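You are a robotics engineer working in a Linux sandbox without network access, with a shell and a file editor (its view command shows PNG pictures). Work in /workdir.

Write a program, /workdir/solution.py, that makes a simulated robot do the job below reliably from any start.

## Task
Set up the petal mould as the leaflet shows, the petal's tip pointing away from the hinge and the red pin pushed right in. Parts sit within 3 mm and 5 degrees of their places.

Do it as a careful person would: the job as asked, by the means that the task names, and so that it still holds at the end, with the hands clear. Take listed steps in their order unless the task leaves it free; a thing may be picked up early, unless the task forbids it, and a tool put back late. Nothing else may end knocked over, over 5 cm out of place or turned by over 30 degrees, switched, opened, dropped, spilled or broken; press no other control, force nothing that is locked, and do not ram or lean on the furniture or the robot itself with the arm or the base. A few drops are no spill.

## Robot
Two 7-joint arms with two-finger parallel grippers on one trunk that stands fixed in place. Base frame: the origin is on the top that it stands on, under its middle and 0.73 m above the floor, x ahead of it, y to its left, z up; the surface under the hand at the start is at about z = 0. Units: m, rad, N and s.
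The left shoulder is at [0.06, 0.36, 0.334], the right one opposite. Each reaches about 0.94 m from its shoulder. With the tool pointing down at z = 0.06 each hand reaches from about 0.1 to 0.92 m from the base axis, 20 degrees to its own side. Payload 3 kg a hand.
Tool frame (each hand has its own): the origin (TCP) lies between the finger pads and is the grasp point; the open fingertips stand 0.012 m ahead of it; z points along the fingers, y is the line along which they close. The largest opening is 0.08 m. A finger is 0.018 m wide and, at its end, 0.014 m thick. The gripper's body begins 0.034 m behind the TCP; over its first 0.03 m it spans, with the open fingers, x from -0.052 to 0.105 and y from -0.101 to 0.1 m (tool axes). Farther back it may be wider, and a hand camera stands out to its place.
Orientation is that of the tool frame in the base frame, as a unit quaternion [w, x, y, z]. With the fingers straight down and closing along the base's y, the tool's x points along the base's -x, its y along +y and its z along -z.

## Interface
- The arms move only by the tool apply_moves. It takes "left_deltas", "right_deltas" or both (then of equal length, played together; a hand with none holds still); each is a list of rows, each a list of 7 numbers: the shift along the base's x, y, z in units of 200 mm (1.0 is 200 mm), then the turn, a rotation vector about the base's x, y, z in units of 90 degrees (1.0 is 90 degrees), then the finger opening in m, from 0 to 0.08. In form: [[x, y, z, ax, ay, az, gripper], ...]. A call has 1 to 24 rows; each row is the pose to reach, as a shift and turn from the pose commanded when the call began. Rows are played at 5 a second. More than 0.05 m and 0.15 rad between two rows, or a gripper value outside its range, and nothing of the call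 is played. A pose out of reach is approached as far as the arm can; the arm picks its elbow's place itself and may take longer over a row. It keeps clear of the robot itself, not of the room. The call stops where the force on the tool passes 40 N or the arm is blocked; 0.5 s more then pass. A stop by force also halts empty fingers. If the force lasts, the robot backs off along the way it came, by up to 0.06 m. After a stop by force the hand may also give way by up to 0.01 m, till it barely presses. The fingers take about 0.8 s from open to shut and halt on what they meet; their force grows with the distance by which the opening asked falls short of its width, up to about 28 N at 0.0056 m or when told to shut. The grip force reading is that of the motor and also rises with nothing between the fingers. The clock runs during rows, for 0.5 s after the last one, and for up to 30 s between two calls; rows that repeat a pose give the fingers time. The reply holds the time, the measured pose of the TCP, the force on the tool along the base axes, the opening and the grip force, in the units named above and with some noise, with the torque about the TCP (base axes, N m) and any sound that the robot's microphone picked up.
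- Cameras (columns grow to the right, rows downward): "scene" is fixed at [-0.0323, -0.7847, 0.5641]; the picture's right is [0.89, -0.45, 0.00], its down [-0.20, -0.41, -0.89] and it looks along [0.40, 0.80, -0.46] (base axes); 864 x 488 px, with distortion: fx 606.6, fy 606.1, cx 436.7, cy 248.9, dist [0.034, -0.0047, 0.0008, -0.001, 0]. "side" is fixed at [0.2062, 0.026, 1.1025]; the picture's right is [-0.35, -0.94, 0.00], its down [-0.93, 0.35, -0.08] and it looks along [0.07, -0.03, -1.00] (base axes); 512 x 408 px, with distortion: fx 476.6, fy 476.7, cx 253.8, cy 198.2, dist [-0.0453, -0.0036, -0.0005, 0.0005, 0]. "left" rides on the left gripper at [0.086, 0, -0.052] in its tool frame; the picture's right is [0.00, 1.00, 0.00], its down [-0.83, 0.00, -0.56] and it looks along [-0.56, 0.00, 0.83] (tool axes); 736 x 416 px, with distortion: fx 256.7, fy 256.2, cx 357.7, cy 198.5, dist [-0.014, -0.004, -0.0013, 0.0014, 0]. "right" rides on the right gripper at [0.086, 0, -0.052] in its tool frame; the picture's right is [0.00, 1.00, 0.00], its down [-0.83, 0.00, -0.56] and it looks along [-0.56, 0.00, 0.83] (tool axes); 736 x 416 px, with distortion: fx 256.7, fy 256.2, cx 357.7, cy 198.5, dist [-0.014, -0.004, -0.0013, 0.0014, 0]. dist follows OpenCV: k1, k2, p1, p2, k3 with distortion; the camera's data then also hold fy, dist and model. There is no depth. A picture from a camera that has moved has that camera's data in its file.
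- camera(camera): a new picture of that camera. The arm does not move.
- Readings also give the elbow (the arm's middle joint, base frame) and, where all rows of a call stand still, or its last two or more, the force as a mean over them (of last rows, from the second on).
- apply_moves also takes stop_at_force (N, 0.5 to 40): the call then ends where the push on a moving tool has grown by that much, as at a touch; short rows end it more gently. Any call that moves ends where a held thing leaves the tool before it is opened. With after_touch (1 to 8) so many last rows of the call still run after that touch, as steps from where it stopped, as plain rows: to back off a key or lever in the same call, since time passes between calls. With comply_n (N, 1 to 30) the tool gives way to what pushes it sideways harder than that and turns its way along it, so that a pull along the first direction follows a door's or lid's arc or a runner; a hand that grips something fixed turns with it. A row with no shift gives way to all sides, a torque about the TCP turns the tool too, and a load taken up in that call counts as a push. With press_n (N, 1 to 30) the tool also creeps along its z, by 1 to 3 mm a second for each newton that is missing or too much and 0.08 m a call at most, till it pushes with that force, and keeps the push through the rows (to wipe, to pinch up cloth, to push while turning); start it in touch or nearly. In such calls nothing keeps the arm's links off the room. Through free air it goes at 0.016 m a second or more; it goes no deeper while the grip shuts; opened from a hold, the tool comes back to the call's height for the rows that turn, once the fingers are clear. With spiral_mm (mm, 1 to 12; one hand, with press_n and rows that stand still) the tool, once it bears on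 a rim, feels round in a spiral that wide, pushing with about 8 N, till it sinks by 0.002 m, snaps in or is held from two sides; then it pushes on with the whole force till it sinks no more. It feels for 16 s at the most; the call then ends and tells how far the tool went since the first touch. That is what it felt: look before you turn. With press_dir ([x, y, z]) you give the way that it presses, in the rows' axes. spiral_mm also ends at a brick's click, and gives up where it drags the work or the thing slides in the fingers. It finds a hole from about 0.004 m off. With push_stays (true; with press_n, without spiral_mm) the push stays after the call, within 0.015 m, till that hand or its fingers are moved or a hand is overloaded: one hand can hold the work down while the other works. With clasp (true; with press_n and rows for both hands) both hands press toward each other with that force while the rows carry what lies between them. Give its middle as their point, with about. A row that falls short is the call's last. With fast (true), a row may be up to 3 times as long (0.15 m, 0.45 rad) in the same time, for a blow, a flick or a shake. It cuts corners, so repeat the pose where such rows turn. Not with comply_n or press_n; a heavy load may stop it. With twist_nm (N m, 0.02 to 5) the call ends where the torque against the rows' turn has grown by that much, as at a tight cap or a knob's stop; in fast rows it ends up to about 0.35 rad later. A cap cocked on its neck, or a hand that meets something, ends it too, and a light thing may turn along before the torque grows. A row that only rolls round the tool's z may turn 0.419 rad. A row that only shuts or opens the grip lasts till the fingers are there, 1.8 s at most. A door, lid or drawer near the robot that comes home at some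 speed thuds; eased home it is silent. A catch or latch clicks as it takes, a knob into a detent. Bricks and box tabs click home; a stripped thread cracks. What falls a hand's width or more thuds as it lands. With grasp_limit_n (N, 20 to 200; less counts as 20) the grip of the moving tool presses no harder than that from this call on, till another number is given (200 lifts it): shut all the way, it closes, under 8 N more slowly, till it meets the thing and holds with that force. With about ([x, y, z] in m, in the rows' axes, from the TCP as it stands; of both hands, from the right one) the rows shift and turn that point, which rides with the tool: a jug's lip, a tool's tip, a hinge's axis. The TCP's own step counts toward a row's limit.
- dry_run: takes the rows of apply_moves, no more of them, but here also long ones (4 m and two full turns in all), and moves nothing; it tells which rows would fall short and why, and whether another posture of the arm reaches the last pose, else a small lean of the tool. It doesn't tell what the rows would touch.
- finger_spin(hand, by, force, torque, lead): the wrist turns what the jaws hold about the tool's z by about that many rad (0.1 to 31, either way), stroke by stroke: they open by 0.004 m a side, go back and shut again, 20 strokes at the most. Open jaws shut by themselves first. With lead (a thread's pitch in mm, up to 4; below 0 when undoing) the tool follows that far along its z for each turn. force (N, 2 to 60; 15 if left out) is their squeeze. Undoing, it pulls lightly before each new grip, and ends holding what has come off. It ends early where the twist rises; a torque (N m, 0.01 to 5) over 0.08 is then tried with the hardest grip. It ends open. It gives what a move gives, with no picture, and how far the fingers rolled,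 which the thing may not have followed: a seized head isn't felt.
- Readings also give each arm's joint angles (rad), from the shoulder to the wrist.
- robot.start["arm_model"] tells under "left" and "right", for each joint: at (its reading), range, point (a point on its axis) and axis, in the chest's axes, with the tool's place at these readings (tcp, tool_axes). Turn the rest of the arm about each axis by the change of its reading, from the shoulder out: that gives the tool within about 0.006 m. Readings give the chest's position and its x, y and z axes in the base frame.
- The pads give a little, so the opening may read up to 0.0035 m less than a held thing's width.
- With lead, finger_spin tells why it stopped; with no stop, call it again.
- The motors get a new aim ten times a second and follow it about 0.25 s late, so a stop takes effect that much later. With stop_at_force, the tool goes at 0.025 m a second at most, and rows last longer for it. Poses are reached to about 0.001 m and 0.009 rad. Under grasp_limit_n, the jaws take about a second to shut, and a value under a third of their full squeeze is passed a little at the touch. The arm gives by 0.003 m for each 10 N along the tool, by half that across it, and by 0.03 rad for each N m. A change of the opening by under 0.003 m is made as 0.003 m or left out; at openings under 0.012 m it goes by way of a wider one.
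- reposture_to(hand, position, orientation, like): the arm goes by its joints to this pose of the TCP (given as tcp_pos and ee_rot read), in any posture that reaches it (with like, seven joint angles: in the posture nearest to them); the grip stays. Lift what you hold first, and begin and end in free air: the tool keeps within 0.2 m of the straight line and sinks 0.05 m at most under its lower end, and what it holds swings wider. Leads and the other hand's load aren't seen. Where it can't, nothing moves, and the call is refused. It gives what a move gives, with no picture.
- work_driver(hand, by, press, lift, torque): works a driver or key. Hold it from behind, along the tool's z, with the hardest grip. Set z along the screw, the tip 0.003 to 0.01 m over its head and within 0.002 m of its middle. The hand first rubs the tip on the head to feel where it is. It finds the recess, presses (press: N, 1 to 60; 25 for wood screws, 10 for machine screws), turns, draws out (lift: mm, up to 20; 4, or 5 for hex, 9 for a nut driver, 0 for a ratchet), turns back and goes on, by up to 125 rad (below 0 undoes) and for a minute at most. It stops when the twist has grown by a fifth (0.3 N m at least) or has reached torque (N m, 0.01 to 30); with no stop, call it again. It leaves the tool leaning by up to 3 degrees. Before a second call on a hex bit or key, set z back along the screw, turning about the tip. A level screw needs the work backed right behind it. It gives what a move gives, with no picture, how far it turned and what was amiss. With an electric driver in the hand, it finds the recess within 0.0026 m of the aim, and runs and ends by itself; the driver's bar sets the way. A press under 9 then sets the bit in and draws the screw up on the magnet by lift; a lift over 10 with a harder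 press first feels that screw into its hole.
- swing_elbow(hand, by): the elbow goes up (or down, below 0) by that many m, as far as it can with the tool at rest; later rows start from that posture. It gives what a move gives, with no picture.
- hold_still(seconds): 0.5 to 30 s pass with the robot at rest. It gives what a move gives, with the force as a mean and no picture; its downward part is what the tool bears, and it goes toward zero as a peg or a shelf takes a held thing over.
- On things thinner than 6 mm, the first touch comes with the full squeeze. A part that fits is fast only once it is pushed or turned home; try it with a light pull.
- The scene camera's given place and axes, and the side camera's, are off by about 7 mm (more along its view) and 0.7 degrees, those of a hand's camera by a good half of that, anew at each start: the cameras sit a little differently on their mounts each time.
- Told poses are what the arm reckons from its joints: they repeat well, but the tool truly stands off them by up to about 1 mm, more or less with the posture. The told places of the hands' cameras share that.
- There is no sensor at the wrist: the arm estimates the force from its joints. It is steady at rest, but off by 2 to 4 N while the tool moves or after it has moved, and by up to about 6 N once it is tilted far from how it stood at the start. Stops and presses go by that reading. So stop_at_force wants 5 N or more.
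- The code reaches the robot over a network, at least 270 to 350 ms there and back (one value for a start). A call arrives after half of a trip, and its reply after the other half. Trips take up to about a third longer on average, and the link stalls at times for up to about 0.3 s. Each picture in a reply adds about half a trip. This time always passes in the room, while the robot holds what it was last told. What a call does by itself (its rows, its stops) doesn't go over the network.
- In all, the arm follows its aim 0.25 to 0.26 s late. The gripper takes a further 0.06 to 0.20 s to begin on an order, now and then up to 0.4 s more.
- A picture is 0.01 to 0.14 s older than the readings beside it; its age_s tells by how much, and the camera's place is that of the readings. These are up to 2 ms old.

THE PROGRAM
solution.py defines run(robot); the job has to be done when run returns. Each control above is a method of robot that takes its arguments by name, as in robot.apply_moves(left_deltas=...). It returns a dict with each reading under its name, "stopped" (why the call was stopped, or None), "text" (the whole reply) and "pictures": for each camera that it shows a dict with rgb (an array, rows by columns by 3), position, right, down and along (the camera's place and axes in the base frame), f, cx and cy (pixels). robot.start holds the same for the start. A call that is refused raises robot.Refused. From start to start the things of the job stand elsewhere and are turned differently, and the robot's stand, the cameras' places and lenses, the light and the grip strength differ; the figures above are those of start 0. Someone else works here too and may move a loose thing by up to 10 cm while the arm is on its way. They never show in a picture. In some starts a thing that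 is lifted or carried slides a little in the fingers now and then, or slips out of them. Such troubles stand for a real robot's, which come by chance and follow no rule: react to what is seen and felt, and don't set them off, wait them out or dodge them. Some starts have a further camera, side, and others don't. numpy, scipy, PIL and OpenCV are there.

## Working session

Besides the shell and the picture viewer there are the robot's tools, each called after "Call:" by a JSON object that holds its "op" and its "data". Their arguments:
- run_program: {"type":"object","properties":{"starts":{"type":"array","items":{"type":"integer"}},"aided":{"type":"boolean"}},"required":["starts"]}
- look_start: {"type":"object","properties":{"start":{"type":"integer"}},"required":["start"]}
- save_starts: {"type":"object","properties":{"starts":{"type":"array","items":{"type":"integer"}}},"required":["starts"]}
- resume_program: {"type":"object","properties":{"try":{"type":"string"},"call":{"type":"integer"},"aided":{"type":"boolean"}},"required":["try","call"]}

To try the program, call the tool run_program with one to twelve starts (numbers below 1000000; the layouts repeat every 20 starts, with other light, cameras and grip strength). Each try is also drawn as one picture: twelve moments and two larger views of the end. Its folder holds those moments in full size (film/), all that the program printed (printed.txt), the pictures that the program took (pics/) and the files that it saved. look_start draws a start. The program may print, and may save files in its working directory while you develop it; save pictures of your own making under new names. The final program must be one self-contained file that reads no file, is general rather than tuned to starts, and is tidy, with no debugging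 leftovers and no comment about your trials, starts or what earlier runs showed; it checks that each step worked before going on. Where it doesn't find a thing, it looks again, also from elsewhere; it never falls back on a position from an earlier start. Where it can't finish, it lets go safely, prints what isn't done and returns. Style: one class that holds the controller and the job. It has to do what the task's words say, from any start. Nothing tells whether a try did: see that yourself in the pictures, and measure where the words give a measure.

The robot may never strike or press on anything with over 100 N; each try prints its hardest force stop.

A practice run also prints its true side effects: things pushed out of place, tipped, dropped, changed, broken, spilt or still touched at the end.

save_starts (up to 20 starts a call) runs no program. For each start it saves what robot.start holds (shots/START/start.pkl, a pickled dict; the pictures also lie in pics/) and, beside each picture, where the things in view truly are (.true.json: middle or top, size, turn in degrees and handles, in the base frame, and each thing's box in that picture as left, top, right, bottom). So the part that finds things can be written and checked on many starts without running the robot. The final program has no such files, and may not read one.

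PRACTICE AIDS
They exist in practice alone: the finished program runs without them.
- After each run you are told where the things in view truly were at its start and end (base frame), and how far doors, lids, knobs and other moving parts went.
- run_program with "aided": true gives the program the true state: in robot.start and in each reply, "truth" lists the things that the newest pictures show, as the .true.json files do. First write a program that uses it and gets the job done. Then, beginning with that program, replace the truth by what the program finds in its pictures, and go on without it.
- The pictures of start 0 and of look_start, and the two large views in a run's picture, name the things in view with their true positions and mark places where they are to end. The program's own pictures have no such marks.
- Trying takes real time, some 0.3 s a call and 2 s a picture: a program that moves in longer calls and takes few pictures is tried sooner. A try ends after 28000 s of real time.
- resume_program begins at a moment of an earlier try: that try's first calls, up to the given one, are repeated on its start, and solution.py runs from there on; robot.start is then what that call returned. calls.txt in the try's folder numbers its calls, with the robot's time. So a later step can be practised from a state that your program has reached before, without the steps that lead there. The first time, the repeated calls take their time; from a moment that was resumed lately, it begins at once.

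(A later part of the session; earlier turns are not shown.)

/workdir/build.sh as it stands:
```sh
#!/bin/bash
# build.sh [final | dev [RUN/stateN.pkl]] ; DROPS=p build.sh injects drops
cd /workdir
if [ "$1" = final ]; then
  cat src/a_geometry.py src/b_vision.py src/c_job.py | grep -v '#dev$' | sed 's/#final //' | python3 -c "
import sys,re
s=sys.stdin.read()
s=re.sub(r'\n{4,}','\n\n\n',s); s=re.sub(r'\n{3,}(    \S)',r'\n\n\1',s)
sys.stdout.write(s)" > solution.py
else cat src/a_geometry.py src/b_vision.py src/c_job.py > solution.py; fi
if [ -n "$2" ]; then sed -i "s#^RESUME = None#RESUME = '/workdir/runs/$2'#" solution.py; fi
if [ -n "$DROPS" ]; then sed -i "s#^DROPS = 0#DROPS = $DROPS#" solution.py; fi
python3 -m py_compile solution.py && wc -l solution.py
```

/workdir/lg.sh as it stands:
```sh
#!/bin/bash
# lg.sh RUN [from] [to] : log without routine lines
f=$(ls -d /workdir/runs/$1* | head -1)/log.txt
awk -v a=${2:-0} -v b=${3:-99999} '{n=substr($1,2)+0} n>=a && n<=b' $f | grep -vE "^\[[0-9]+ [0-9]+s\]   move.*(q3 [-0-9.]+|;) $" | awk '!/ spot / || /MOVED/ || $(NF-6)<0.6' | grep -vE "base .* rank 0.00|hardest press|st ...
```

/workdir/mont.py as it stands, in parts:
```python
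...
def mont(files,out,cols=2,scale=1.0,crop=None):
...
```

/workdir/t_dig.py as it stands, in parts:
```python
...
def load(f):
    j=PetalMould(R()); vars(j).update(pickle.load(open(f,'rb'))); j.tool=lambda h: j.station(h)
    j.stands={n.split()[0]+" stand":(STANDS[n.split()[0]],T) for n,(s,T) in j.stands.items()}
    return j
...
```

```bash
cd /workdir; ./build.sh final; cp solution.py final_1255.py; awk 'length>120' solution.py; grep -n -i "dev\b\|log(\|pickle\|open(\|RESUME\|DROPS\|truth\|self.count\|self.shot" solution.py; python3 - <<'E'
import ast,collections,re
s=open('/workdir/solution.py').read(); t=ast.parse(s)
names=collections.Counter()
for n in ast.walk(t):
    if isinstance(n,ast.Name) and isinstance(n.ctx,ast.Load): names[n.id]+=1
    if isinstance(n,ast.Attribute) and isinstance(n.ctx,ast.Load): names[n.attr]+=1
for n in ast.walk(t):
    if isinstance(n,ast.FunctionDef):
        if not names[n.name]: print('unused def',n.name)
        loads={x.id for x in ast.walk(n) if isinstance(x,ast.Name) and isinstance(x.ctx,ast.Load)}
        for x in ast.walk(n):
            if isinstance(x,ast.Name) and isinstance(x.ctx,ast.Store) and x.id not in loads and x.id!='_': print('unused local',n.name,x.id)
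        for a in n.args.args:
            if a.arg not in loads and a.arg!='self': print('unused arg',n.name,a.arg)
for n in t.body:
    if isinstance(n,ast.Assign):
        for x in ast.walk(n):
            if isinstance(x,ast.Name) and isinstance(x.ctx,ast.Store) and not names[x.id]: print('unused global',x.id)
    if isinstance(n,(ast.Import,ast.ImportFrom)):
        for a in n.names:
            if not names[a.asname or a.name]: print('unused import',a.name)
for n in ast.walk(t):
    if isinstance(n,ast.Attribute) and isinstance(n.ctx,ast.Store) and not names[n.attr]: print('unused attr',n.attr)
    if isinstance(n,ast.Call) and getattr(n.func,'id','')=='SimpleNamespace':
        for k in n.keywords:
            if k.arg and not names[k.arg]: print('unused field',k.arg)
E
tail -25 solution.py
```

```text
1811 solution.py
290:# Ranges of log(R/G), log(B/G) and log(G), with the board's blue at (-0.30, 0.31, 0).
358:    return np.log(rgb[..., 2] ** 2 / rgb[..., 0] / rgb[..., 1])
376:    red, green, blue = np.log(soft / board).transpose(2, 0, 1)
1672:        """Pushes a leaning plate's upper edge with one of the open fingers, till it drops between the guides."""
unused def run
unused def __init__
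            elif pushes < 3 and self.leans_in(name):
                pushes += 1
                self.tip_in(name, ways[0])
            elif not self.settle(name, ways[0].hand):
                self.bring(name, ways, first=attempt == 0)
            self.survey()
            if name in self.seated:
                return
        raise RuntimeError(f"the {name} could not be put in")

    def work(self):
        try:
            self.prepare()
            for name in SEATS:
                if name not in self.seated:
                    self.fit_part(name)
        except Exception as trouble:
            print(f"Stopped: {trouble}. Not in place:", ", ".join(name for name in SEATS if name not in self.seated))
            if self.held:
                self.put_back()
            self.withdraw()


def run(robot):
    PetalMould(robot).work()
```

Call:
{"op": "run_program", "data": {"starts": [236,237,238,239,240,241,242,243,244,245,246,247]}}

```text
start 236: the program ran to its end; ended at 824 s after 387 calls; force stops 0; side effects: none; picture: runs/049_start236/film.png
truly, at the start (base frame, m): drain grid middle [0.365, 0.42, 0.023], turned -90.0 degrees; wire sieve plate middle [0.365, -0.16, 0.022], turned -90.0 degrees; petal deckle middle [0.472, 0.462, 0.019], turned 73.0 degrees; petal plunger middle [0.389, 0.24, 0.033], turned 69.0 degrees; press lever middle [0.511, -0.173, 0.03], turned 143.0 degrees; hinge pin middle [0.452, 0.03, 0.027], turned -90.0 degrees; iron weight middle [0.364, -0.045, 0.022], turned -83.0 degrees; petal mould leaflet middle [0.625, 0.13, 0.133], turned -90.0 degrees; blue craft board middle [0.35, 0.13, 0.014], turned -90.0 degrees; mould base middle [0.275, 0.135, 0.063], turned -90.0 degrees
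truly, at the end (base frame, m): drain grid middle [0.274, 0.13, 0.033], turned 90.0 degrees; wire sieve plate middle [0.275, 0.131, 0.04], turned -90.0 degrees; petal deckle middle [0.275, 0.13, 0.053], turned -90.0 degrees; petal plunger middle [0.275, 0.13, 0.067], turned -91.0 degrees; press lever middle [0.275, 0.143, 0.112], turned -90.0 degrees; hinge pin middle [0.27, 0.234, 0.102], turned -90.0 degrees; iron weight middle [0.275, 0.049, 0.123], turned -94.0 degrees; mould base middle [0.275, 0.135, 0.063], turned -90.0 degrees; blue craft board middle [0.35, 0.13, 0.014], turned -90.0 degrees; petal mould leaflet middle [0.625, 0.13, 0.133], turned -90.0 degrees

start 237: the program ran to its end; ended at 521 s after 233 calls; force stops 0; side effects: none; picture: runs/049_start237/film.png
truly, at the start (base frame, m): drain grid middle [0.365, 0.32, 0.023], turned -90.0 degrees; wire sieve plate middle [0.365, -0.26, 0.022], turned -90.0 degrees; petal deckle middle [0.498, 0.356, 0.019], turned 35.0 degrees; petal plunger middle [0.429, 0.149, 0.033], turned 89.0 degrees; press lever middle [0.492, -0.305, 0.03], turned -96.0 degrees; hinge pin middle [0.452, -0.07, 0.027], turned -90.0 degrees; iron weight middle [0.401, 0.031, 0.022], turned 10.0 degrees; petal mould leaflet middle [0.628, 0.051, 0.133], turned -89.0 degrees; mould base middle [0.275, 0.035, 0.063], turned -90.0 degrees; blue craft board middle [0.35, 0.03, 0.014], turned -90.0 degrees
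truly, at the end (base frame, m): drain grid middle [0.275, 0.03, 0.033], turned -90.0 degrees; wire sieve plate middle [0.275, 0.03, 0.04], turned -90.0 degrees; petal deckle middle [0.276, 0.031, 0.053], turned -90.0 degrees; petal plunger middle [0.275, 0.031, 0.067], turned -91.0 degrees; press lever middle [0.275, 0.043, 0.112], turned -90.0 degrees; hinge pin middle [0.27, 0.136, 0.102], turned -90.0 degrees; iron weight middle [0.275, -0.05, 0.123], turned -51.0 degrees; mould base middle [0.275, 0.035, 0.063], turned -90.0 degrees; blue craft board middle [0.35, 0.03, 0.014], turned -90.0 degrees; petal mould leaflet middle [0.628, 0.051, 0.133], turned -89.0 degrees

start 238: the program ran to its end; ended at 548 s after 256 calls; force stops 0; side effects: none; picture: runs/049_start238/film.png
truly, at the start (base frame, m): drain grid middle [0.365, 0.32, 0.023], turned -90.0 degrees; wire sieve plate middle [0.365, -0.26, 0.022], turned -90.0 degrees; petal deckle middle [0.465, 0.3, 0.019], turned -90.0 degrees; petal plunger middle [0.404, 0.11, 0.033], turned 116.0 degrees; press lever middle [0.497, -0.293, 0.03], turned -140.0 degrees; hinge pin middle [0.452, -0.07, 0.027], turned -90.0 degrees; iron weight middle [0.326, -0.145, 0.022], turned 87.0 degrees; petal mould leaflet middle [0.625, 0.03, 0.133], turned -90.0 degrees; blue craft board middle [0.35, 0.03, 0.014], turned -90.0 degrees
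truly, at the end (base frame, m): drain grid middle [0.275, 0.03, 0.033], turned -90.0 degrees; wire sieve plate middle [0.275, 0.03, 0.04], turned -90.0 degrees; petal deckle middle [0.275, 0.031, 0.053], turned -90.0 degrees; petal plunger middle [0.274, 0.031, 0.067], turned -90.0 degrees; press lever middle [0.275, 0.043, 0.112], turned -90.0 degrees; hinge pin middle [0.27, 0.135, 0.102], turned -90.0 degrees; iron weight middle [0.275, -0.05, 0.123], turned 98.0 degrees; mould base middle [0.275, 0.035, 0.063], turned -90.0 degrees; blue craft board middle [0.35, 0.03, 0.014], turned -90.0 degrees; petal mould leaflet middle [0.625, 0.03, 0.133], turned -90.0 degrees

start 239: the program ran to its end; ended at 729 s after 320 calls; force stops 0; side effects: none; picture: runs/049_start239/film.png
truly, at the start (base frame, m): drain grid middle [0.365, 0.37, 0.023], turned -90.0 degrees; wire sieve plate middle [0.365, -0.21, 0.022], turned -90.0 degrees; petal deckle middle [0.51, 0.423, 0.019], turned -74.0 degrees; petal plunger middle [0.447, 0.115, 0.033], turned 53.0 degrees; press lever middle [0.426, -0.271, 0.03], turned 85.0 degrees; hinge pin middle [0.452, -0.02, 0.027], turned -90.0 degrees; iron weight middle [0.379, 0.009, 0.022], turned -164.0 degrees; petal mould leaflet middle [0.625, 0.08, 0.133], turned -90.0 degrees; blue craft board middle [0.35, 0.08, 0.014], turned -90.0 degrees
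truly, at the end (base frame, m): drain grid middle [0.275, 0.081, 0.033], turned -90.0 degrees; wire sieve plate middle [0.275, 0.08, 0.04], turned -90.0 degrees; petal deckle middle [0.276, 0.081, 0.053], turned -90.0 degrees; petal plunger middle [0.276, 0.08, 0.067], turned -90.0 degrees; press lever middle [0.275, 0.093, 0.112], turned -90.0 degrees; hinge pin middle [0.27, 0.185, 0.102], turned -90.0 degrees; iron weight middle [0.276, -0.001, 0.123], turned 157.0 degrees; mould base middle [0.275, 0.085, 0.063], turned -90.0 degrees; blue craft board middle [0.35, 0.08, 0.014], turned -90.0 degrees; petal mould leaflet middle [0.625, 0.08, 0.133], turned -90.0 degrees

start 240: the program ran to its end; ended at 654 s after 297 calls; force stops 0; side effects: none; picture: runs/049_start240/film.png
truly, at the start (base frame, m): drain grid middle [0.365, 0.32, 0.023], turned -90.0 degrees; wire sieve plate middle [0.365, -0.26, 0.022], turned -90.0 degrees; petal deckle middle [0.527, 0.335, 0.018], turned 148.0 degrees; petal plunger middle [0.424, 0.034, 0.033], turned 84.0 degrees; press lever middle [0.433, -0.343, 0.03], turned -84.0 degrees; hinge pin middle [0.452, -0.07, 0.027], turned -90.0 degrees; iron weight middle [0.387, -0.123, 0.022], turned 161.0 degrees; petal mould leaflet middle [0.625, 0.03, 0.133], turned -90.0 degrees; blue craft board middle [0.35, 0.03, 0.014], turned -90.0 degrees; mould base middle [0.275, 0.035, 0.063], turned -90.0 degrees
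truly, at the end (base frame, m): drain grid middle [0.275, 0.03, 0.033], turned -90.0 degrees; wire sieve plate middle [0.275, 0.03, 0.04], turned -90.0 degrees; petal deckle middle [0.276, 0.031, 0.053], turned -90.0 degrees; petal plunger middle [0.276, 0.03, 0.067], turned -90.0 degrees; press lever middle [0.275, 0.043, 0.112], turned -90.0 degrees; hinge pin middle [0.27, 0.135, 0.102], turned -90.0 degrees; iron weight middle [0.275, -0.05, 0.123], turned 68.0 degrees; mould base middle [0.275, 0.035, 0.063], turned -90.0 degrees; blue craft board middle [0.35, 0.03, 0.014], turned -90.0 degrees; petal mould leaflet middle [0.625, 0.03, 0.133], turned -90.0 degrees

start 241: the program ran to its end; ended at 669 s after 301 calls; force stops 0; side effects: none; picture: runs/049_start241/film.png
truly, at the start (base frame, m): drain grid middle [0.365, 0.32, 0.023], turned -90.0 degrees; wire sieve plate middle [0.365, -0.26, 0.022], turned -90.0 degrees; petal deckle middle [0.489, 0.36, 0.019], turned 126.0 degrees; petal plunger middle [0.434, 0.101, 0.033], turned 167.0 degrees; press lever middle [0.527, -0.269, 0.03], turned 179.0 degrees; hinge pin middle [0.452, -0.07, 0.027], turned -90.0 degrees; iron weight middle [0.485, 0.226, 0.022], turned 119.0 degrees; petal mould leaflet middle [0.625, 0.03, 0.133], turned -90.0 degrees; blue craft board middle [0.35, 0.03, 0.014], turned -90.0 degrees; mould base middle [0.275, 0.035, 0.063], turned -90.0 degrees
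truly, at the end (base frame, m): drain grid middle [0.275, 0.03, 0.033], turned -90.0 degrees; wire sieve plate middle [0.275, 0.031, 0.04], turned -90.0 degrees; petal deckle middle [0.274, 0.031, 0.053], turned -90.0 degrees; petal plunger middle [0.274, 0.031, 0.067], turned -89.0 degrees; press lever middle [0.275, 0.043, 0.112], turned -90.0 degrees; hinge pin middle [0.27, 0.136, 0.102], turned -90.0 degrees; iron weight middle [0.276, -0.05, 0.123], turned 65.0 degrees; mould base middle [0.275, 0.035, 0.063], turned -90.0 degrees; blue craft board middle [0.35, 0.03, 0.014], turned -90.0 degrees; petal mould leaflet middle [0.625, 0.03, 0.133], turned -90.0 degrees

start 242: the program ran to its end; ended at 673 s after 301 calls; force stops 0; side effects: none; picture: runs/049_start242/film.png
truly, at the start (base frame, m): drain grid middle [0.365, 0.32, 0.023], turned -90.0 degrees; wire sieve plate middle [0.365, -0.26, 0.022], turned -90.0 degrees; petal deckle middle [0.525, 0.361, 0.018], turned -39.0 degrees; petal plunger middle [0.313, 0.206, 0.033], turned -173.0 degrees; press lever middle [0.492, -0.315, 0.03], turned -135.0 degrees; hinge pin middle [0.452, -0.07, 0.027], turned -90.0 degrees; iron weight middle [0.39, 0.01, 0.022], turned 81.0 degrees; petal mould leaflet middle [0.628, 0.001, 0.133], turned -91.0 degrees
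truly, at the end (base frame, m): drain grid middle [0.275, 0.03, 0.033], turned -90.0 degrees; wire sieve plate middle [0.275, 0.03, 0.04], turned -90.0 degrees; petal deckle middle [0.274, 0.031, 0.053], turned -90.0 degrees; petal plunger middle [0.274, 0.03, 0.067], turned -89.0 degrees; press lever middle [0.275, 0.042, 0.112], turned -90.0 degrees; hinge pin middle [0.269, 0.135, 0.102], turned -90.0 degrees; iron weight middle [0.275, -0.05, 0.123], turned 26.0 degrees; mould base middle [0.275, 0.035, 0.063], turned -90.0 degrees; blue craft board middle [0.35, 0.03, 0.014], turned -90.0 degrees; petal mould leaflet middle [0.628, 0.001, 0.133], turned -91.0 degrees

start 243: the program ran to its end; ended at 705 s after 322 calls; force stops 0; side effects: none; picture: runs/049_start243/film.png
truly, at the start (base frame, m): drain grid middle [0.365, 0.27, 0.023], turned -90.0 degrees; wire sieve plate middle [0.365, -0.31, 0.022], turned -90.0 degrees; petal deckle middle [0.51, 0.326, 0.019], turned 134.0 degrees; petal plunger middle [0.393, 0.108, 0.033], turned 119.0 degrees; press lever middle [0.463, -0.294, 0.03], turned 66.0 degrees; hinge pin middle [0.452, -0.12, 0.027], turned -90.0 degrees; iron weight middle [0.413, -0.02, 0.022], turned 148.0 degrees; petal mould leaflet middle [0.627, -0.008, 0.133], turned -90.0 degrees; blue craft board middle [0.35, -0.02, 0.014], turned -90.0 degrees; mould base middle [0.275, -0.015, 0.063], turned -90.0 degrees
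truly, at the end (base frame, m): drain grid middle [0.275, -0.02, 0.033], turned -90.0 degrees; wire sieve plate middle [0.275, -0.02, 0.04], turned 90.0 degrees; petal deckle middle [0.275, -0.019, 0.053], turned -90.0 degrees; petal plunger middle [0.274, -0.019, 0.067], turned -90.0 degrees; press lever middle [0.275, -0.008, 0.112], turned -90.0 degrees; hinge pin middle [0.27, 0.084, 0.102], turned -90.0 degrees; iron weight middle [0.275, -0.101, 0.123], turned 97.0 degrees; mould base middle [0.275, -0.015, 0.063], turned -90.0 degrees; blue craft board middle [0.35, -0.02, 0.014], turned -90.0 degrees; petal mould leaflet middle [0.627, -0.008, 0.133], turned -90.0 degrees

start 244: the program ran to its end; ended at 487 s after 233 calls; force stops 0; side effects: none; picture: runs/049_start244/film.png
truly, at the start (base frame, m): drain grid middle [0.365, 0.32, 0.023], turned -90.0 degrees; wire sieve plate middle [0.365, -0.26, 0.022], turned -90.0 degrees; petal deckle middle [0.469, 0.322, 0.019], turned 100.0 degrees; petal plunger middle [0.424, 0.127, 0.033], turned -64.0 degrees; press lever middle [0.447, -0.333, 0.03], turned 106.0 degrees; hinge pin middle [0.452, -0.07, 0.027], turned -90.0 degrees; iron weight middle [0.389, -0.128, 0.022], turned -14.0 degrees; petal mould leaflet middle [0.625, 0.03, 0.133], turned -90.0 degrees; blue craft board middle [0.35, 0.03, 0.014], turned -90.0 degrees; mould base middle [0.275, 0.035, 0.063], turned -90.0 degrees
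truly, at the end (base frame, m): drain grid middle [0.274, 0.03, 0.033], turned -90.0 degrees; wire sieve plate middle [0.275, 0.03, 0.04], turned -90.0 degrees; petal deckle middle [0.276, 0.03, 0.053], turned -90.0 degrees; petal plunger middle [0.276, 0.03, 0.067], turned -91.0 degrees; press lever middle [0.275, 0.042, 0.112], turned -90.0 degrees; hinge pin middle [0.269, 0.135, 0.102], turned -90.0 degrees; iron weight middle [0.276, -0.051, 0.123], turned -103.0 degrees; mould base middle [0.275, 0.035, 0.063], turned -90.0 degrees; blue craft board middle [0.35, 0.03, 0.014], turned -90.0 degrees; petal mould leaflet middle [0.625, 0.03, 0.133], turned -90.0 degrees

start 245: the program ran to its end; ended at 790 s after 367 calls; force stops 0; side effects: none; picture: runs/049_start245/film.png
truly, at the start (base frame, m): drain grid middle [0.365, 0.32, 0.023], turned -90.0 degrees; wire sieve plate middle [0.365, -0.26, 0.022], turned -90.0 degrees; petal deckle middle [0.478, 0.338, 0.019], turned 46.0 degrees; petal plunger middle [0.413, 0.148, 0.033], turned -117.0 degrees; press lever middle [0.48, -0.205, 0.03], turned 76.0 degrees; hinge pin middle [0.452, -0.07, 0.027], turned -90.0 degrees; iron weight middle [0.416, -0.01, 0.022], turned -99.0 degrees; petal mould leaflet middle [0.625, 0.03, 0.133], turned -90.0 degrees; blue craft board middle [0.35, 0.03, 0.014], turned -90.0 degrees; mould base middle [0.275, 0.035, 0.063], turned -90.0 degrees
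truly, at the end (base frame, m): drain grid middle [0.274, 0.03, 0.033], turned 90.0 degrees; wire sieve plate middle [0.274, 0.031, 0.04], turned -90.0 degrees; petal deckle middle [0.276, 0.031, 0.053], turned -90.0 degrees; petal plunger middle [0.276, 0.03, 0.067], turned -91.0 degrees; press lever middle [0.275, 0.042, 0.112], turned -90.0 degrees; hinge pin middle [0.27, 0.135, 0.102], turned -90.0 degrees; iron weight middle [0.275, -0.051, 0.123], turned -163.0 degrees; mould base middle [0.275, 0.035, 0.063], turned -90.0 degrees; blue craft board middle [0.35, 0.03, 0.014], turned -90.0 degrees; petal mould leaflet middle [0.625, 0.03, 0.133], turned -90.0 degrees

start 246: the program ran to its end; ended at 558 s after 272 calls; force stops 0; side effects: none; picture: runs/049_start246/film.png
truly, at the start (base frame, m): drain grid middle [0.365, 0.32, 0.023], turned -90.0 degrees; wire sieve plate middle [0.365, -0.26, 0.022], turned -90.0 degrees; petal deckle middle [0.523, 0.318, 0.019], turned -11.0 degrees; petal plunger middle [0.453, 0.046, 0.033], turned 103.0 degrees; press lever middle [0.447, -0.329, 0.03], turned 93.0 degrees; hinge pin middle [0.452, -0.07, 0.027], turned -90.0 degrees; iron weight middle [0.372, 0.157, 0.022], turned -169.0 degrees; petal mould leaflet middle [0.635, 0.05, 0.133], turned -89.0 degrees; blue craft board middle [0.35, 0.03, 0.014], turned -90.0 degrees; mould base middle [0.275, 0.035, 0.063], turned -90.0 degrees
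truly, at the end (base frame, m): drain grid middle [0.275, 0.03, 0.033], turned -90.0 degrees; wire sieve plate middle [0.275, 0.03, 0.04], turned -90.0 degrees; petal deckle middle [0.274, 0.031, 0.053], turned -90.0 degrees; petal plunger middle [0.274, 0.03, 0.067], turned -89.0 degrees; press lever middle [0.275, 0.042, 0.112], turned -90.0 degrees; hinge pin middle [0.27, 0.134, 0.102], turned -90.0 degrees; iron weight middle [0.275, -0.05, 0.123], turned 120.0 degrees; mould base middle [0.275, 0.035, 0.063], turned -90.0 degrees; blue craft board middle [0.35, 0.03, 0.014], turned -90.0 degrees; petal mould leaflet middle [0.635, 0.05, 0.133], turned -89.0 degrees

start 247: the program ran to its end; ended at 590 s after 268 calls; force stops 0; side effects: none; picture: runs/049_start247/film.png
truly, at the start (base frame, m): drain grid middle [0.365, 0.32, 0.023], turned -90.0 degrees; wire sieve plate middle [0.365, -0.26, 0.022], turned -90.0 degrees; petal deckle middle [0.498, 0.392, 0.019], turned -46.0 degrees; petal plunger middle [0.439, 0.075, 0.033], turned 55.0 degrees; press lever middle [0.479, -0.334, 0.03], turned 93.0 degrees; hinge pin middle [0.452, -0.07, 0.027], turned -90.0 degrees; iron weight middle [0.431, 0.24, 0.022], turned -94.0 degrees; petal mould leaflet middle [0.625, 0.03, 0.133], turned -90.0 degrees; blue craft board middle [0.35, 0.03, 0.014], turned -90.0 degrees; mould base middle [0.275, 0.035, 0.063], turned -90.0 degrees
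truly, at the end (base frame, m): drain grid middle [0.275, 0.03, 0.033], turned -90.0 degrees; wire sieve plate middle [0.275, 0.03, 0.04], turned -90.0 degrees; petal deckle middle [0.276, 0.031, 0.053], turned -90.0 degrees; petal plunger middle [0.276, 0.031, 0.067], turned -91.0 degrees; press lever middle [0.275, 0.043, 0.112], turned -90.0 degrees; hinge pin middle [0.27, 0.135, 0.102], turned -90.0 degrees; iron weight middle [0.276, -0.051, 0.123], turned 129.0 degrees; mould base middle [0.275, 0.035, 0.063], turned -90.0 degrees; blue craft board middle [0.35, 0.03, 0.014], turned -90.0 degrees; petal mould leaflet middle [0.625, 0.03, 0.133], turned -90.0 degrees
```

```bash
cd /workdir; cat ev.sh | head -30; ls runs/049_start236; for d in runs/049_*; do echo "$d printed: $(wc -c < $d/printed.txt)"; done; head -c 1200 runs/049_start236/calls.txt; echo; grep -h -i -o "left the [a-z ]*\|slip[a-z ]*\|thud[a-z ]*\|heard[a-z :]*" runs/049_*/calls.txt | sort | uniq -c; cat runs/049_start236/printed.txt
```

```text
#!/bin/bash
# ev.sh RUN... : only the notable events
for r in "$@"; do for d in /workdir/runs/$r*; do echo "== $(basename $d)"; ./lg.sh $(basename $d) 2>/dev/null | awk '/ inspect /{ for(i=1;i<=NF;i++) if($i=="r" && $(i+1)<0.55) print; next} / short /{ gsub(/[][]/,""); if ($3>2) print; next} /left the tool|blocked|passed its|TEXT|aside|no way|refused|MOVED|pinched|NOTE|ROUGH| spot .* r 0\.[0-4]| check .* e 0\.[0-4]| held .* e 0\.[0-4]/' | sed -E 's/ err \[[^]]*\] F \[[^]]*\]//; s/; the commanded.*//; s/\.[0-9]([],])/\1/g; s/ e 0.* MOVED/ M/; s/\(the read.*//; s/(spot [a-z]+) [0-9]+/\1/; s/STOP row [0-9]+ +//' | grep -v "heard: thud" | awk '!(/ M$/ && $1<30)' | cut -c1-110; done; done
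calls.txt
film
film.png
pics
printed.txt
solution.py
runs/049_start236 printed: 0
runs/049_start237 printed: 0
runs/049_start238 printed: 0
runs/049_start239 printed: 0
runs/049_start240 printed: 0
runs/049_start241 printed: 0
runs/049_start242 printed: 0
runs/049_start243 printed: 0
runs/049_start244 printed: 0
runs/049_start245 printed: 0
runs/049_start246 printed: 0
runs/049_start247 printed: 0
1 2.2 s apply_moves
2 4.9 s apply_moves
3 7.6 s reposture_to
4 9.5 s reposture_to
5 9.9 s camera
6 10.5 s camera
7 42.1 s reposture_to
8 44.1 s reposture_to
9 44.5 s camera
10 48.4 s apply_moves
11 48.8 s camera
12 53.3 s apply_moves
13 53.6 s camera
14 70.5 s apply_moves
15 72.7 s reposture_to
16 73.0 s camera
17 76.9 s apply_moves
18 77.2 s camera
19 81.7 s apply_moves
20 82.1 s camera
21 95.5 s apply_moves
22 97.5 s reposture_to
23 98.0 s camera
24 98.5 s camera
25 118.1 s apply_moves
26 118.4 s camera
27 120.5 s apply_moves
28 120.8 s camera
29 126.2 s apply_moves
30 128.1 s apply_moves
31 130.6 s apply_moves
32 131.0 s camera
33 132.9 s apply_moves
34 135.1 s apply_moves
35 136.8 s apply_moves
36 139.8 s apply_moves
37 141.4 s apply_moves
38 143.3 s apply_moves
39 146.1 s reposture_to
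40 147.3 s apply_moves
41 147.7 s camera
42 148.2 s camera
43 157.6 s apply_moves
44 157.9 s camera
45 160.0 s apply_moves
46 160.4 s camera
47 165.8 s apply_moves
48 167.7 s apply_moves
49 170.3 s apply_moves
50 170.6 s camera
51 172.6 s apply_moves
52 174.6 s apply_moves
53 176.2 s apply_moves
54 179.3 s apply_moves
55 183.6 s apply_moves
56 187.8 s apply_moves
57 189.8 s apply_moves
58 190.2 s
```

View /workdir/runs/049_start242/film.png

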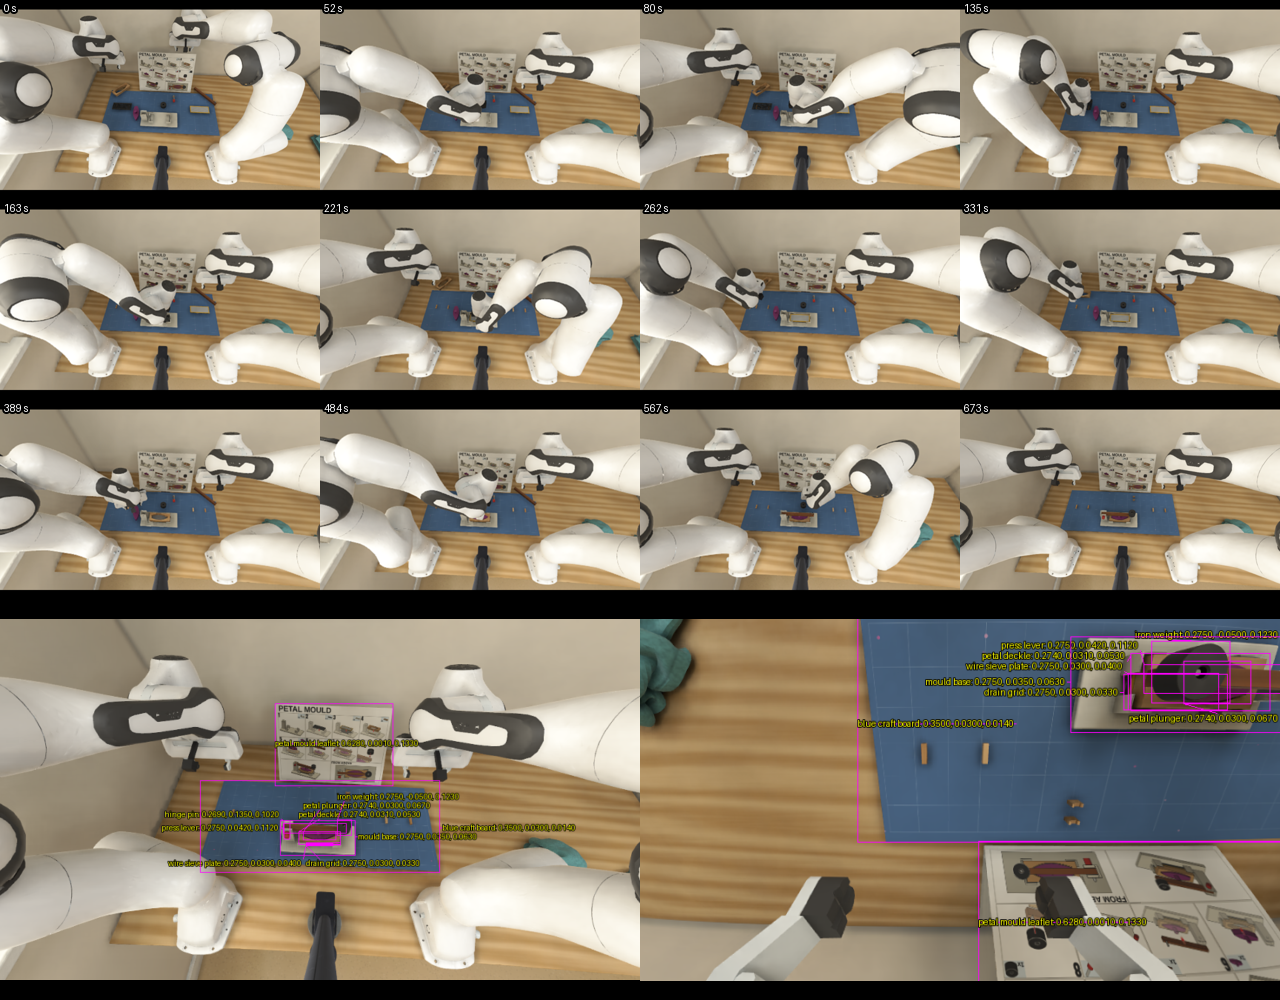

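```bash
cd /workdir; awk '{print $4,$5,$6,$7}' runs/049_*/calls.txt | sort | uniq -c; ls runs/049_start236/pics | head -6; ls runs/049_start236/pics | wc -l; cat runs/049_start236/pics/$(ls runs/049_start236/pics | grep json | sed -n 12p); cmp solution.py runs/049_start236/solution.py && echo same; cat mont.py | head -20
```

```text
   2298 apply_moves   
   1074 camera   
    185 reposture_to   
000_left.json
000_left.png
000_right.json
000_right.png
000_scene.json
000_scene.png
232
{"position": [0.2756, 0.0493, 0.2224], "right": [-1.0, 0.0019, 0.0022], "down": [0.0028, 0.8244, 0.566], "along": [-0.0006, 0.566, -0.8244], "f": 256.7, "cx": 357.7, "cy": 198.5, "fy": 256.2, "dist": [-0.014, -0.004, -0.0013, 0.0014, 0], "model": "radial", "age_s": 0.049}same
import sys,cv2,numpy as np,glob,os
def mont(files,out,cols=2,scale=1.0,crop=None):
    ims=[]
    for f in files:
        im=cv2.imread(f) if isinstance(f,str) else f
        if crop: im=im[crop[1]:crop[3],crop[0]:crop[2]]
        im=cv2.resize(im,None,fx=scale,fy=scale,interpolation=cv2.INTER_CUBIC if scale>1 else cv2.INTER_AREA)
        if isinstance(f,str): cv2.putText(im,os.path.basename(f)[:-4],(3,14),0,0.5,(0,255,255),1)
        ims.append(im)
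    H=max(i.shape[0] for i in ims);W=max(i.shape[1] for i in ims)
    ims=[cv2.copyMakeBorder(i,0,H-i.shape[0],0,W-i.shape[1],0) for i in ims]
    while len(ims)%cols: ims.append(ims[0]*0)
    cv2.imwrite(out,np.vstack([np.hstack(ims[r:r+cols]) for r in range(0,len(ims),cols)]))
if __name__=='__main__':
    d=glob.glob(f'runs/{int(sys.argv[1]):03d}_*')[0]
    cols=int(sys.argv[2]); sc=float(sys.argv[3]); crop=None if sys.argv[4]=='-' else [int(x) for x in sys.argv[4].split(',')]
    fs=[]
    for n in sys.argv[5:]: fs+=sorted(glob.glob(f'{d}/pics/{int(n):03d}_*.png'))
    if not fs: fs=[f for f in sorted(glob.glob(f'{d}/pics/*.png')) if '000_' not in f]
    mont(fs,'v/m.png',cols,sc,crop)
```

```bash
cd /workdir; cat > t_seq.py <<'E'
import glob,json,sys,numpy as np,os
for d in sorted(glob.glob(f'runs/{sys.argv[1]}_*')):
    out=[];mid=None;S=[]
    P=[]
    for f in sorted(glob.glob(d+'/pics/*.json')):
        b=os.path.basename(f)
        if b.startswith('000') or 'true' in b: continue
        c=json.load(open(f)); r,dn,al=(np.array(c[k]) for k in('right','down','along'))
        x=-0.83*dn-0.56*al; z=-0.56*dn+0.83*al
        P.append((b[:3],np.array(c['position'])-0.086*x+0.052*z))
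    mid=np.mean([p[1] for n,p in P[-2:]])
    s=''
    for n,p in P:
        if p[2]>0.265 and abs(p[0]-.38)<.01: t='|' if not s.endswith('|') else ''
        elif abs(p[0]-.275)<.06 and abs(p[1]-mid)<.15: t='b'
        elif p[2]<0.0505 or (p[2]<0.056): t='G'
        else: t='.'
        s+=t
    print(d[-3:],s[s.index('|',s.index('|',s.index('|',1)+1)+1):] if 0 else s)
E
python3 t_seq.py 049
```

```text
236 |bb|bb|..G|..G.bbb|..G.bbb|..G|....GG|..G|..G.bbb|..G|b.G.bbb|..GG|..G.bbb|..G..bb|..G|..G.bbb|
237 |bb|bb|..G.bbb|..G.bbb|..G.bbb|..G.bbb|..G.bbb|..G..bb|..G.bbb|
238 |bb|bb|..G.bbb|..G.bbb|....GG|..G.bbb|..G.bbb|..G.bbb|..G..bb|..G.bbb|
239 |bb|bb|..G.bbb|..G.bbb|..G|..G|....GG|..G.bbb|..G.bbb|..G|..G.bbb|..G..bb|..G.bbb|
240 |bb|bb|..G.bbb|..GG|..G.bbb|....GG|..G.bbb|..G|..G.bbb|..G.bbb|..G..bb|..G.bbb|
241 |bb|bb|..G.bbb|..G.bbb|....GG|..G|..G.bbb|..G.bbb|..G.bbb|..G..bb|..G|..G.bbb|
242 |bb|bb|..G.bbb|..G.bbb|....GG|..G.bbb|b.G.|..G.bbb|..G.bbb|..G..bb|..G.bbb|
243 |bb|bb|..G.bbb|..G|....G.bbb|....GG|..G.bbb|..G.bbb|....GG|..G.bbb|..G..bb|..G.bbb|
244 |bb|bb|..G.bbb|..G.bbb|..G.bbb|..G.bbb|..G.bbb|..G..bb|..G.bbb|
245 |bb|bb|..G.bbb|..G.bbb|..G|..G|....GG|..G|..G|..G.bbb|..G.bbb|....GG|..G.bbb|..G..bb|..G.bbb|
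246 |bb|bb|..G.bbb|..G.bbb|....GG|..G.bbb|..G.bbb|..G.bbb|..G..bb|..G.bbb|
247 |bb|bb|..G.bbb|..G.bbb|..G.bbb|..G.bbb|..G.bbb|..G..bb|..G.bbb|bbbb.bbb|
```

```bash
cd /workdir; ls runs/049_start247/pics/*.png | tail -22 | xargs -n1 basename | tr '\n' ' '; python3 - <<'E'
import glob,sys
sys.argv=['x']
from mont import mont
fs=sorted(glob.glob('runs/049_start247/pics/*.png'))[-18:]
mont(fs,'v/m.png',3,0.7)
E
```

```text
224_right.png 227_left.png 228_right.png 232_left.png 234_left.png 239_left.png 247_left.png 250_left.png 253_left.png 260_left.png 264_left.png 265_right.png 267_left.png 270_left.png 272_left.png 278_left.png 286_left.png 289_left.png 292_left.png 299_left.png 303_left.png 304_right.png 
```

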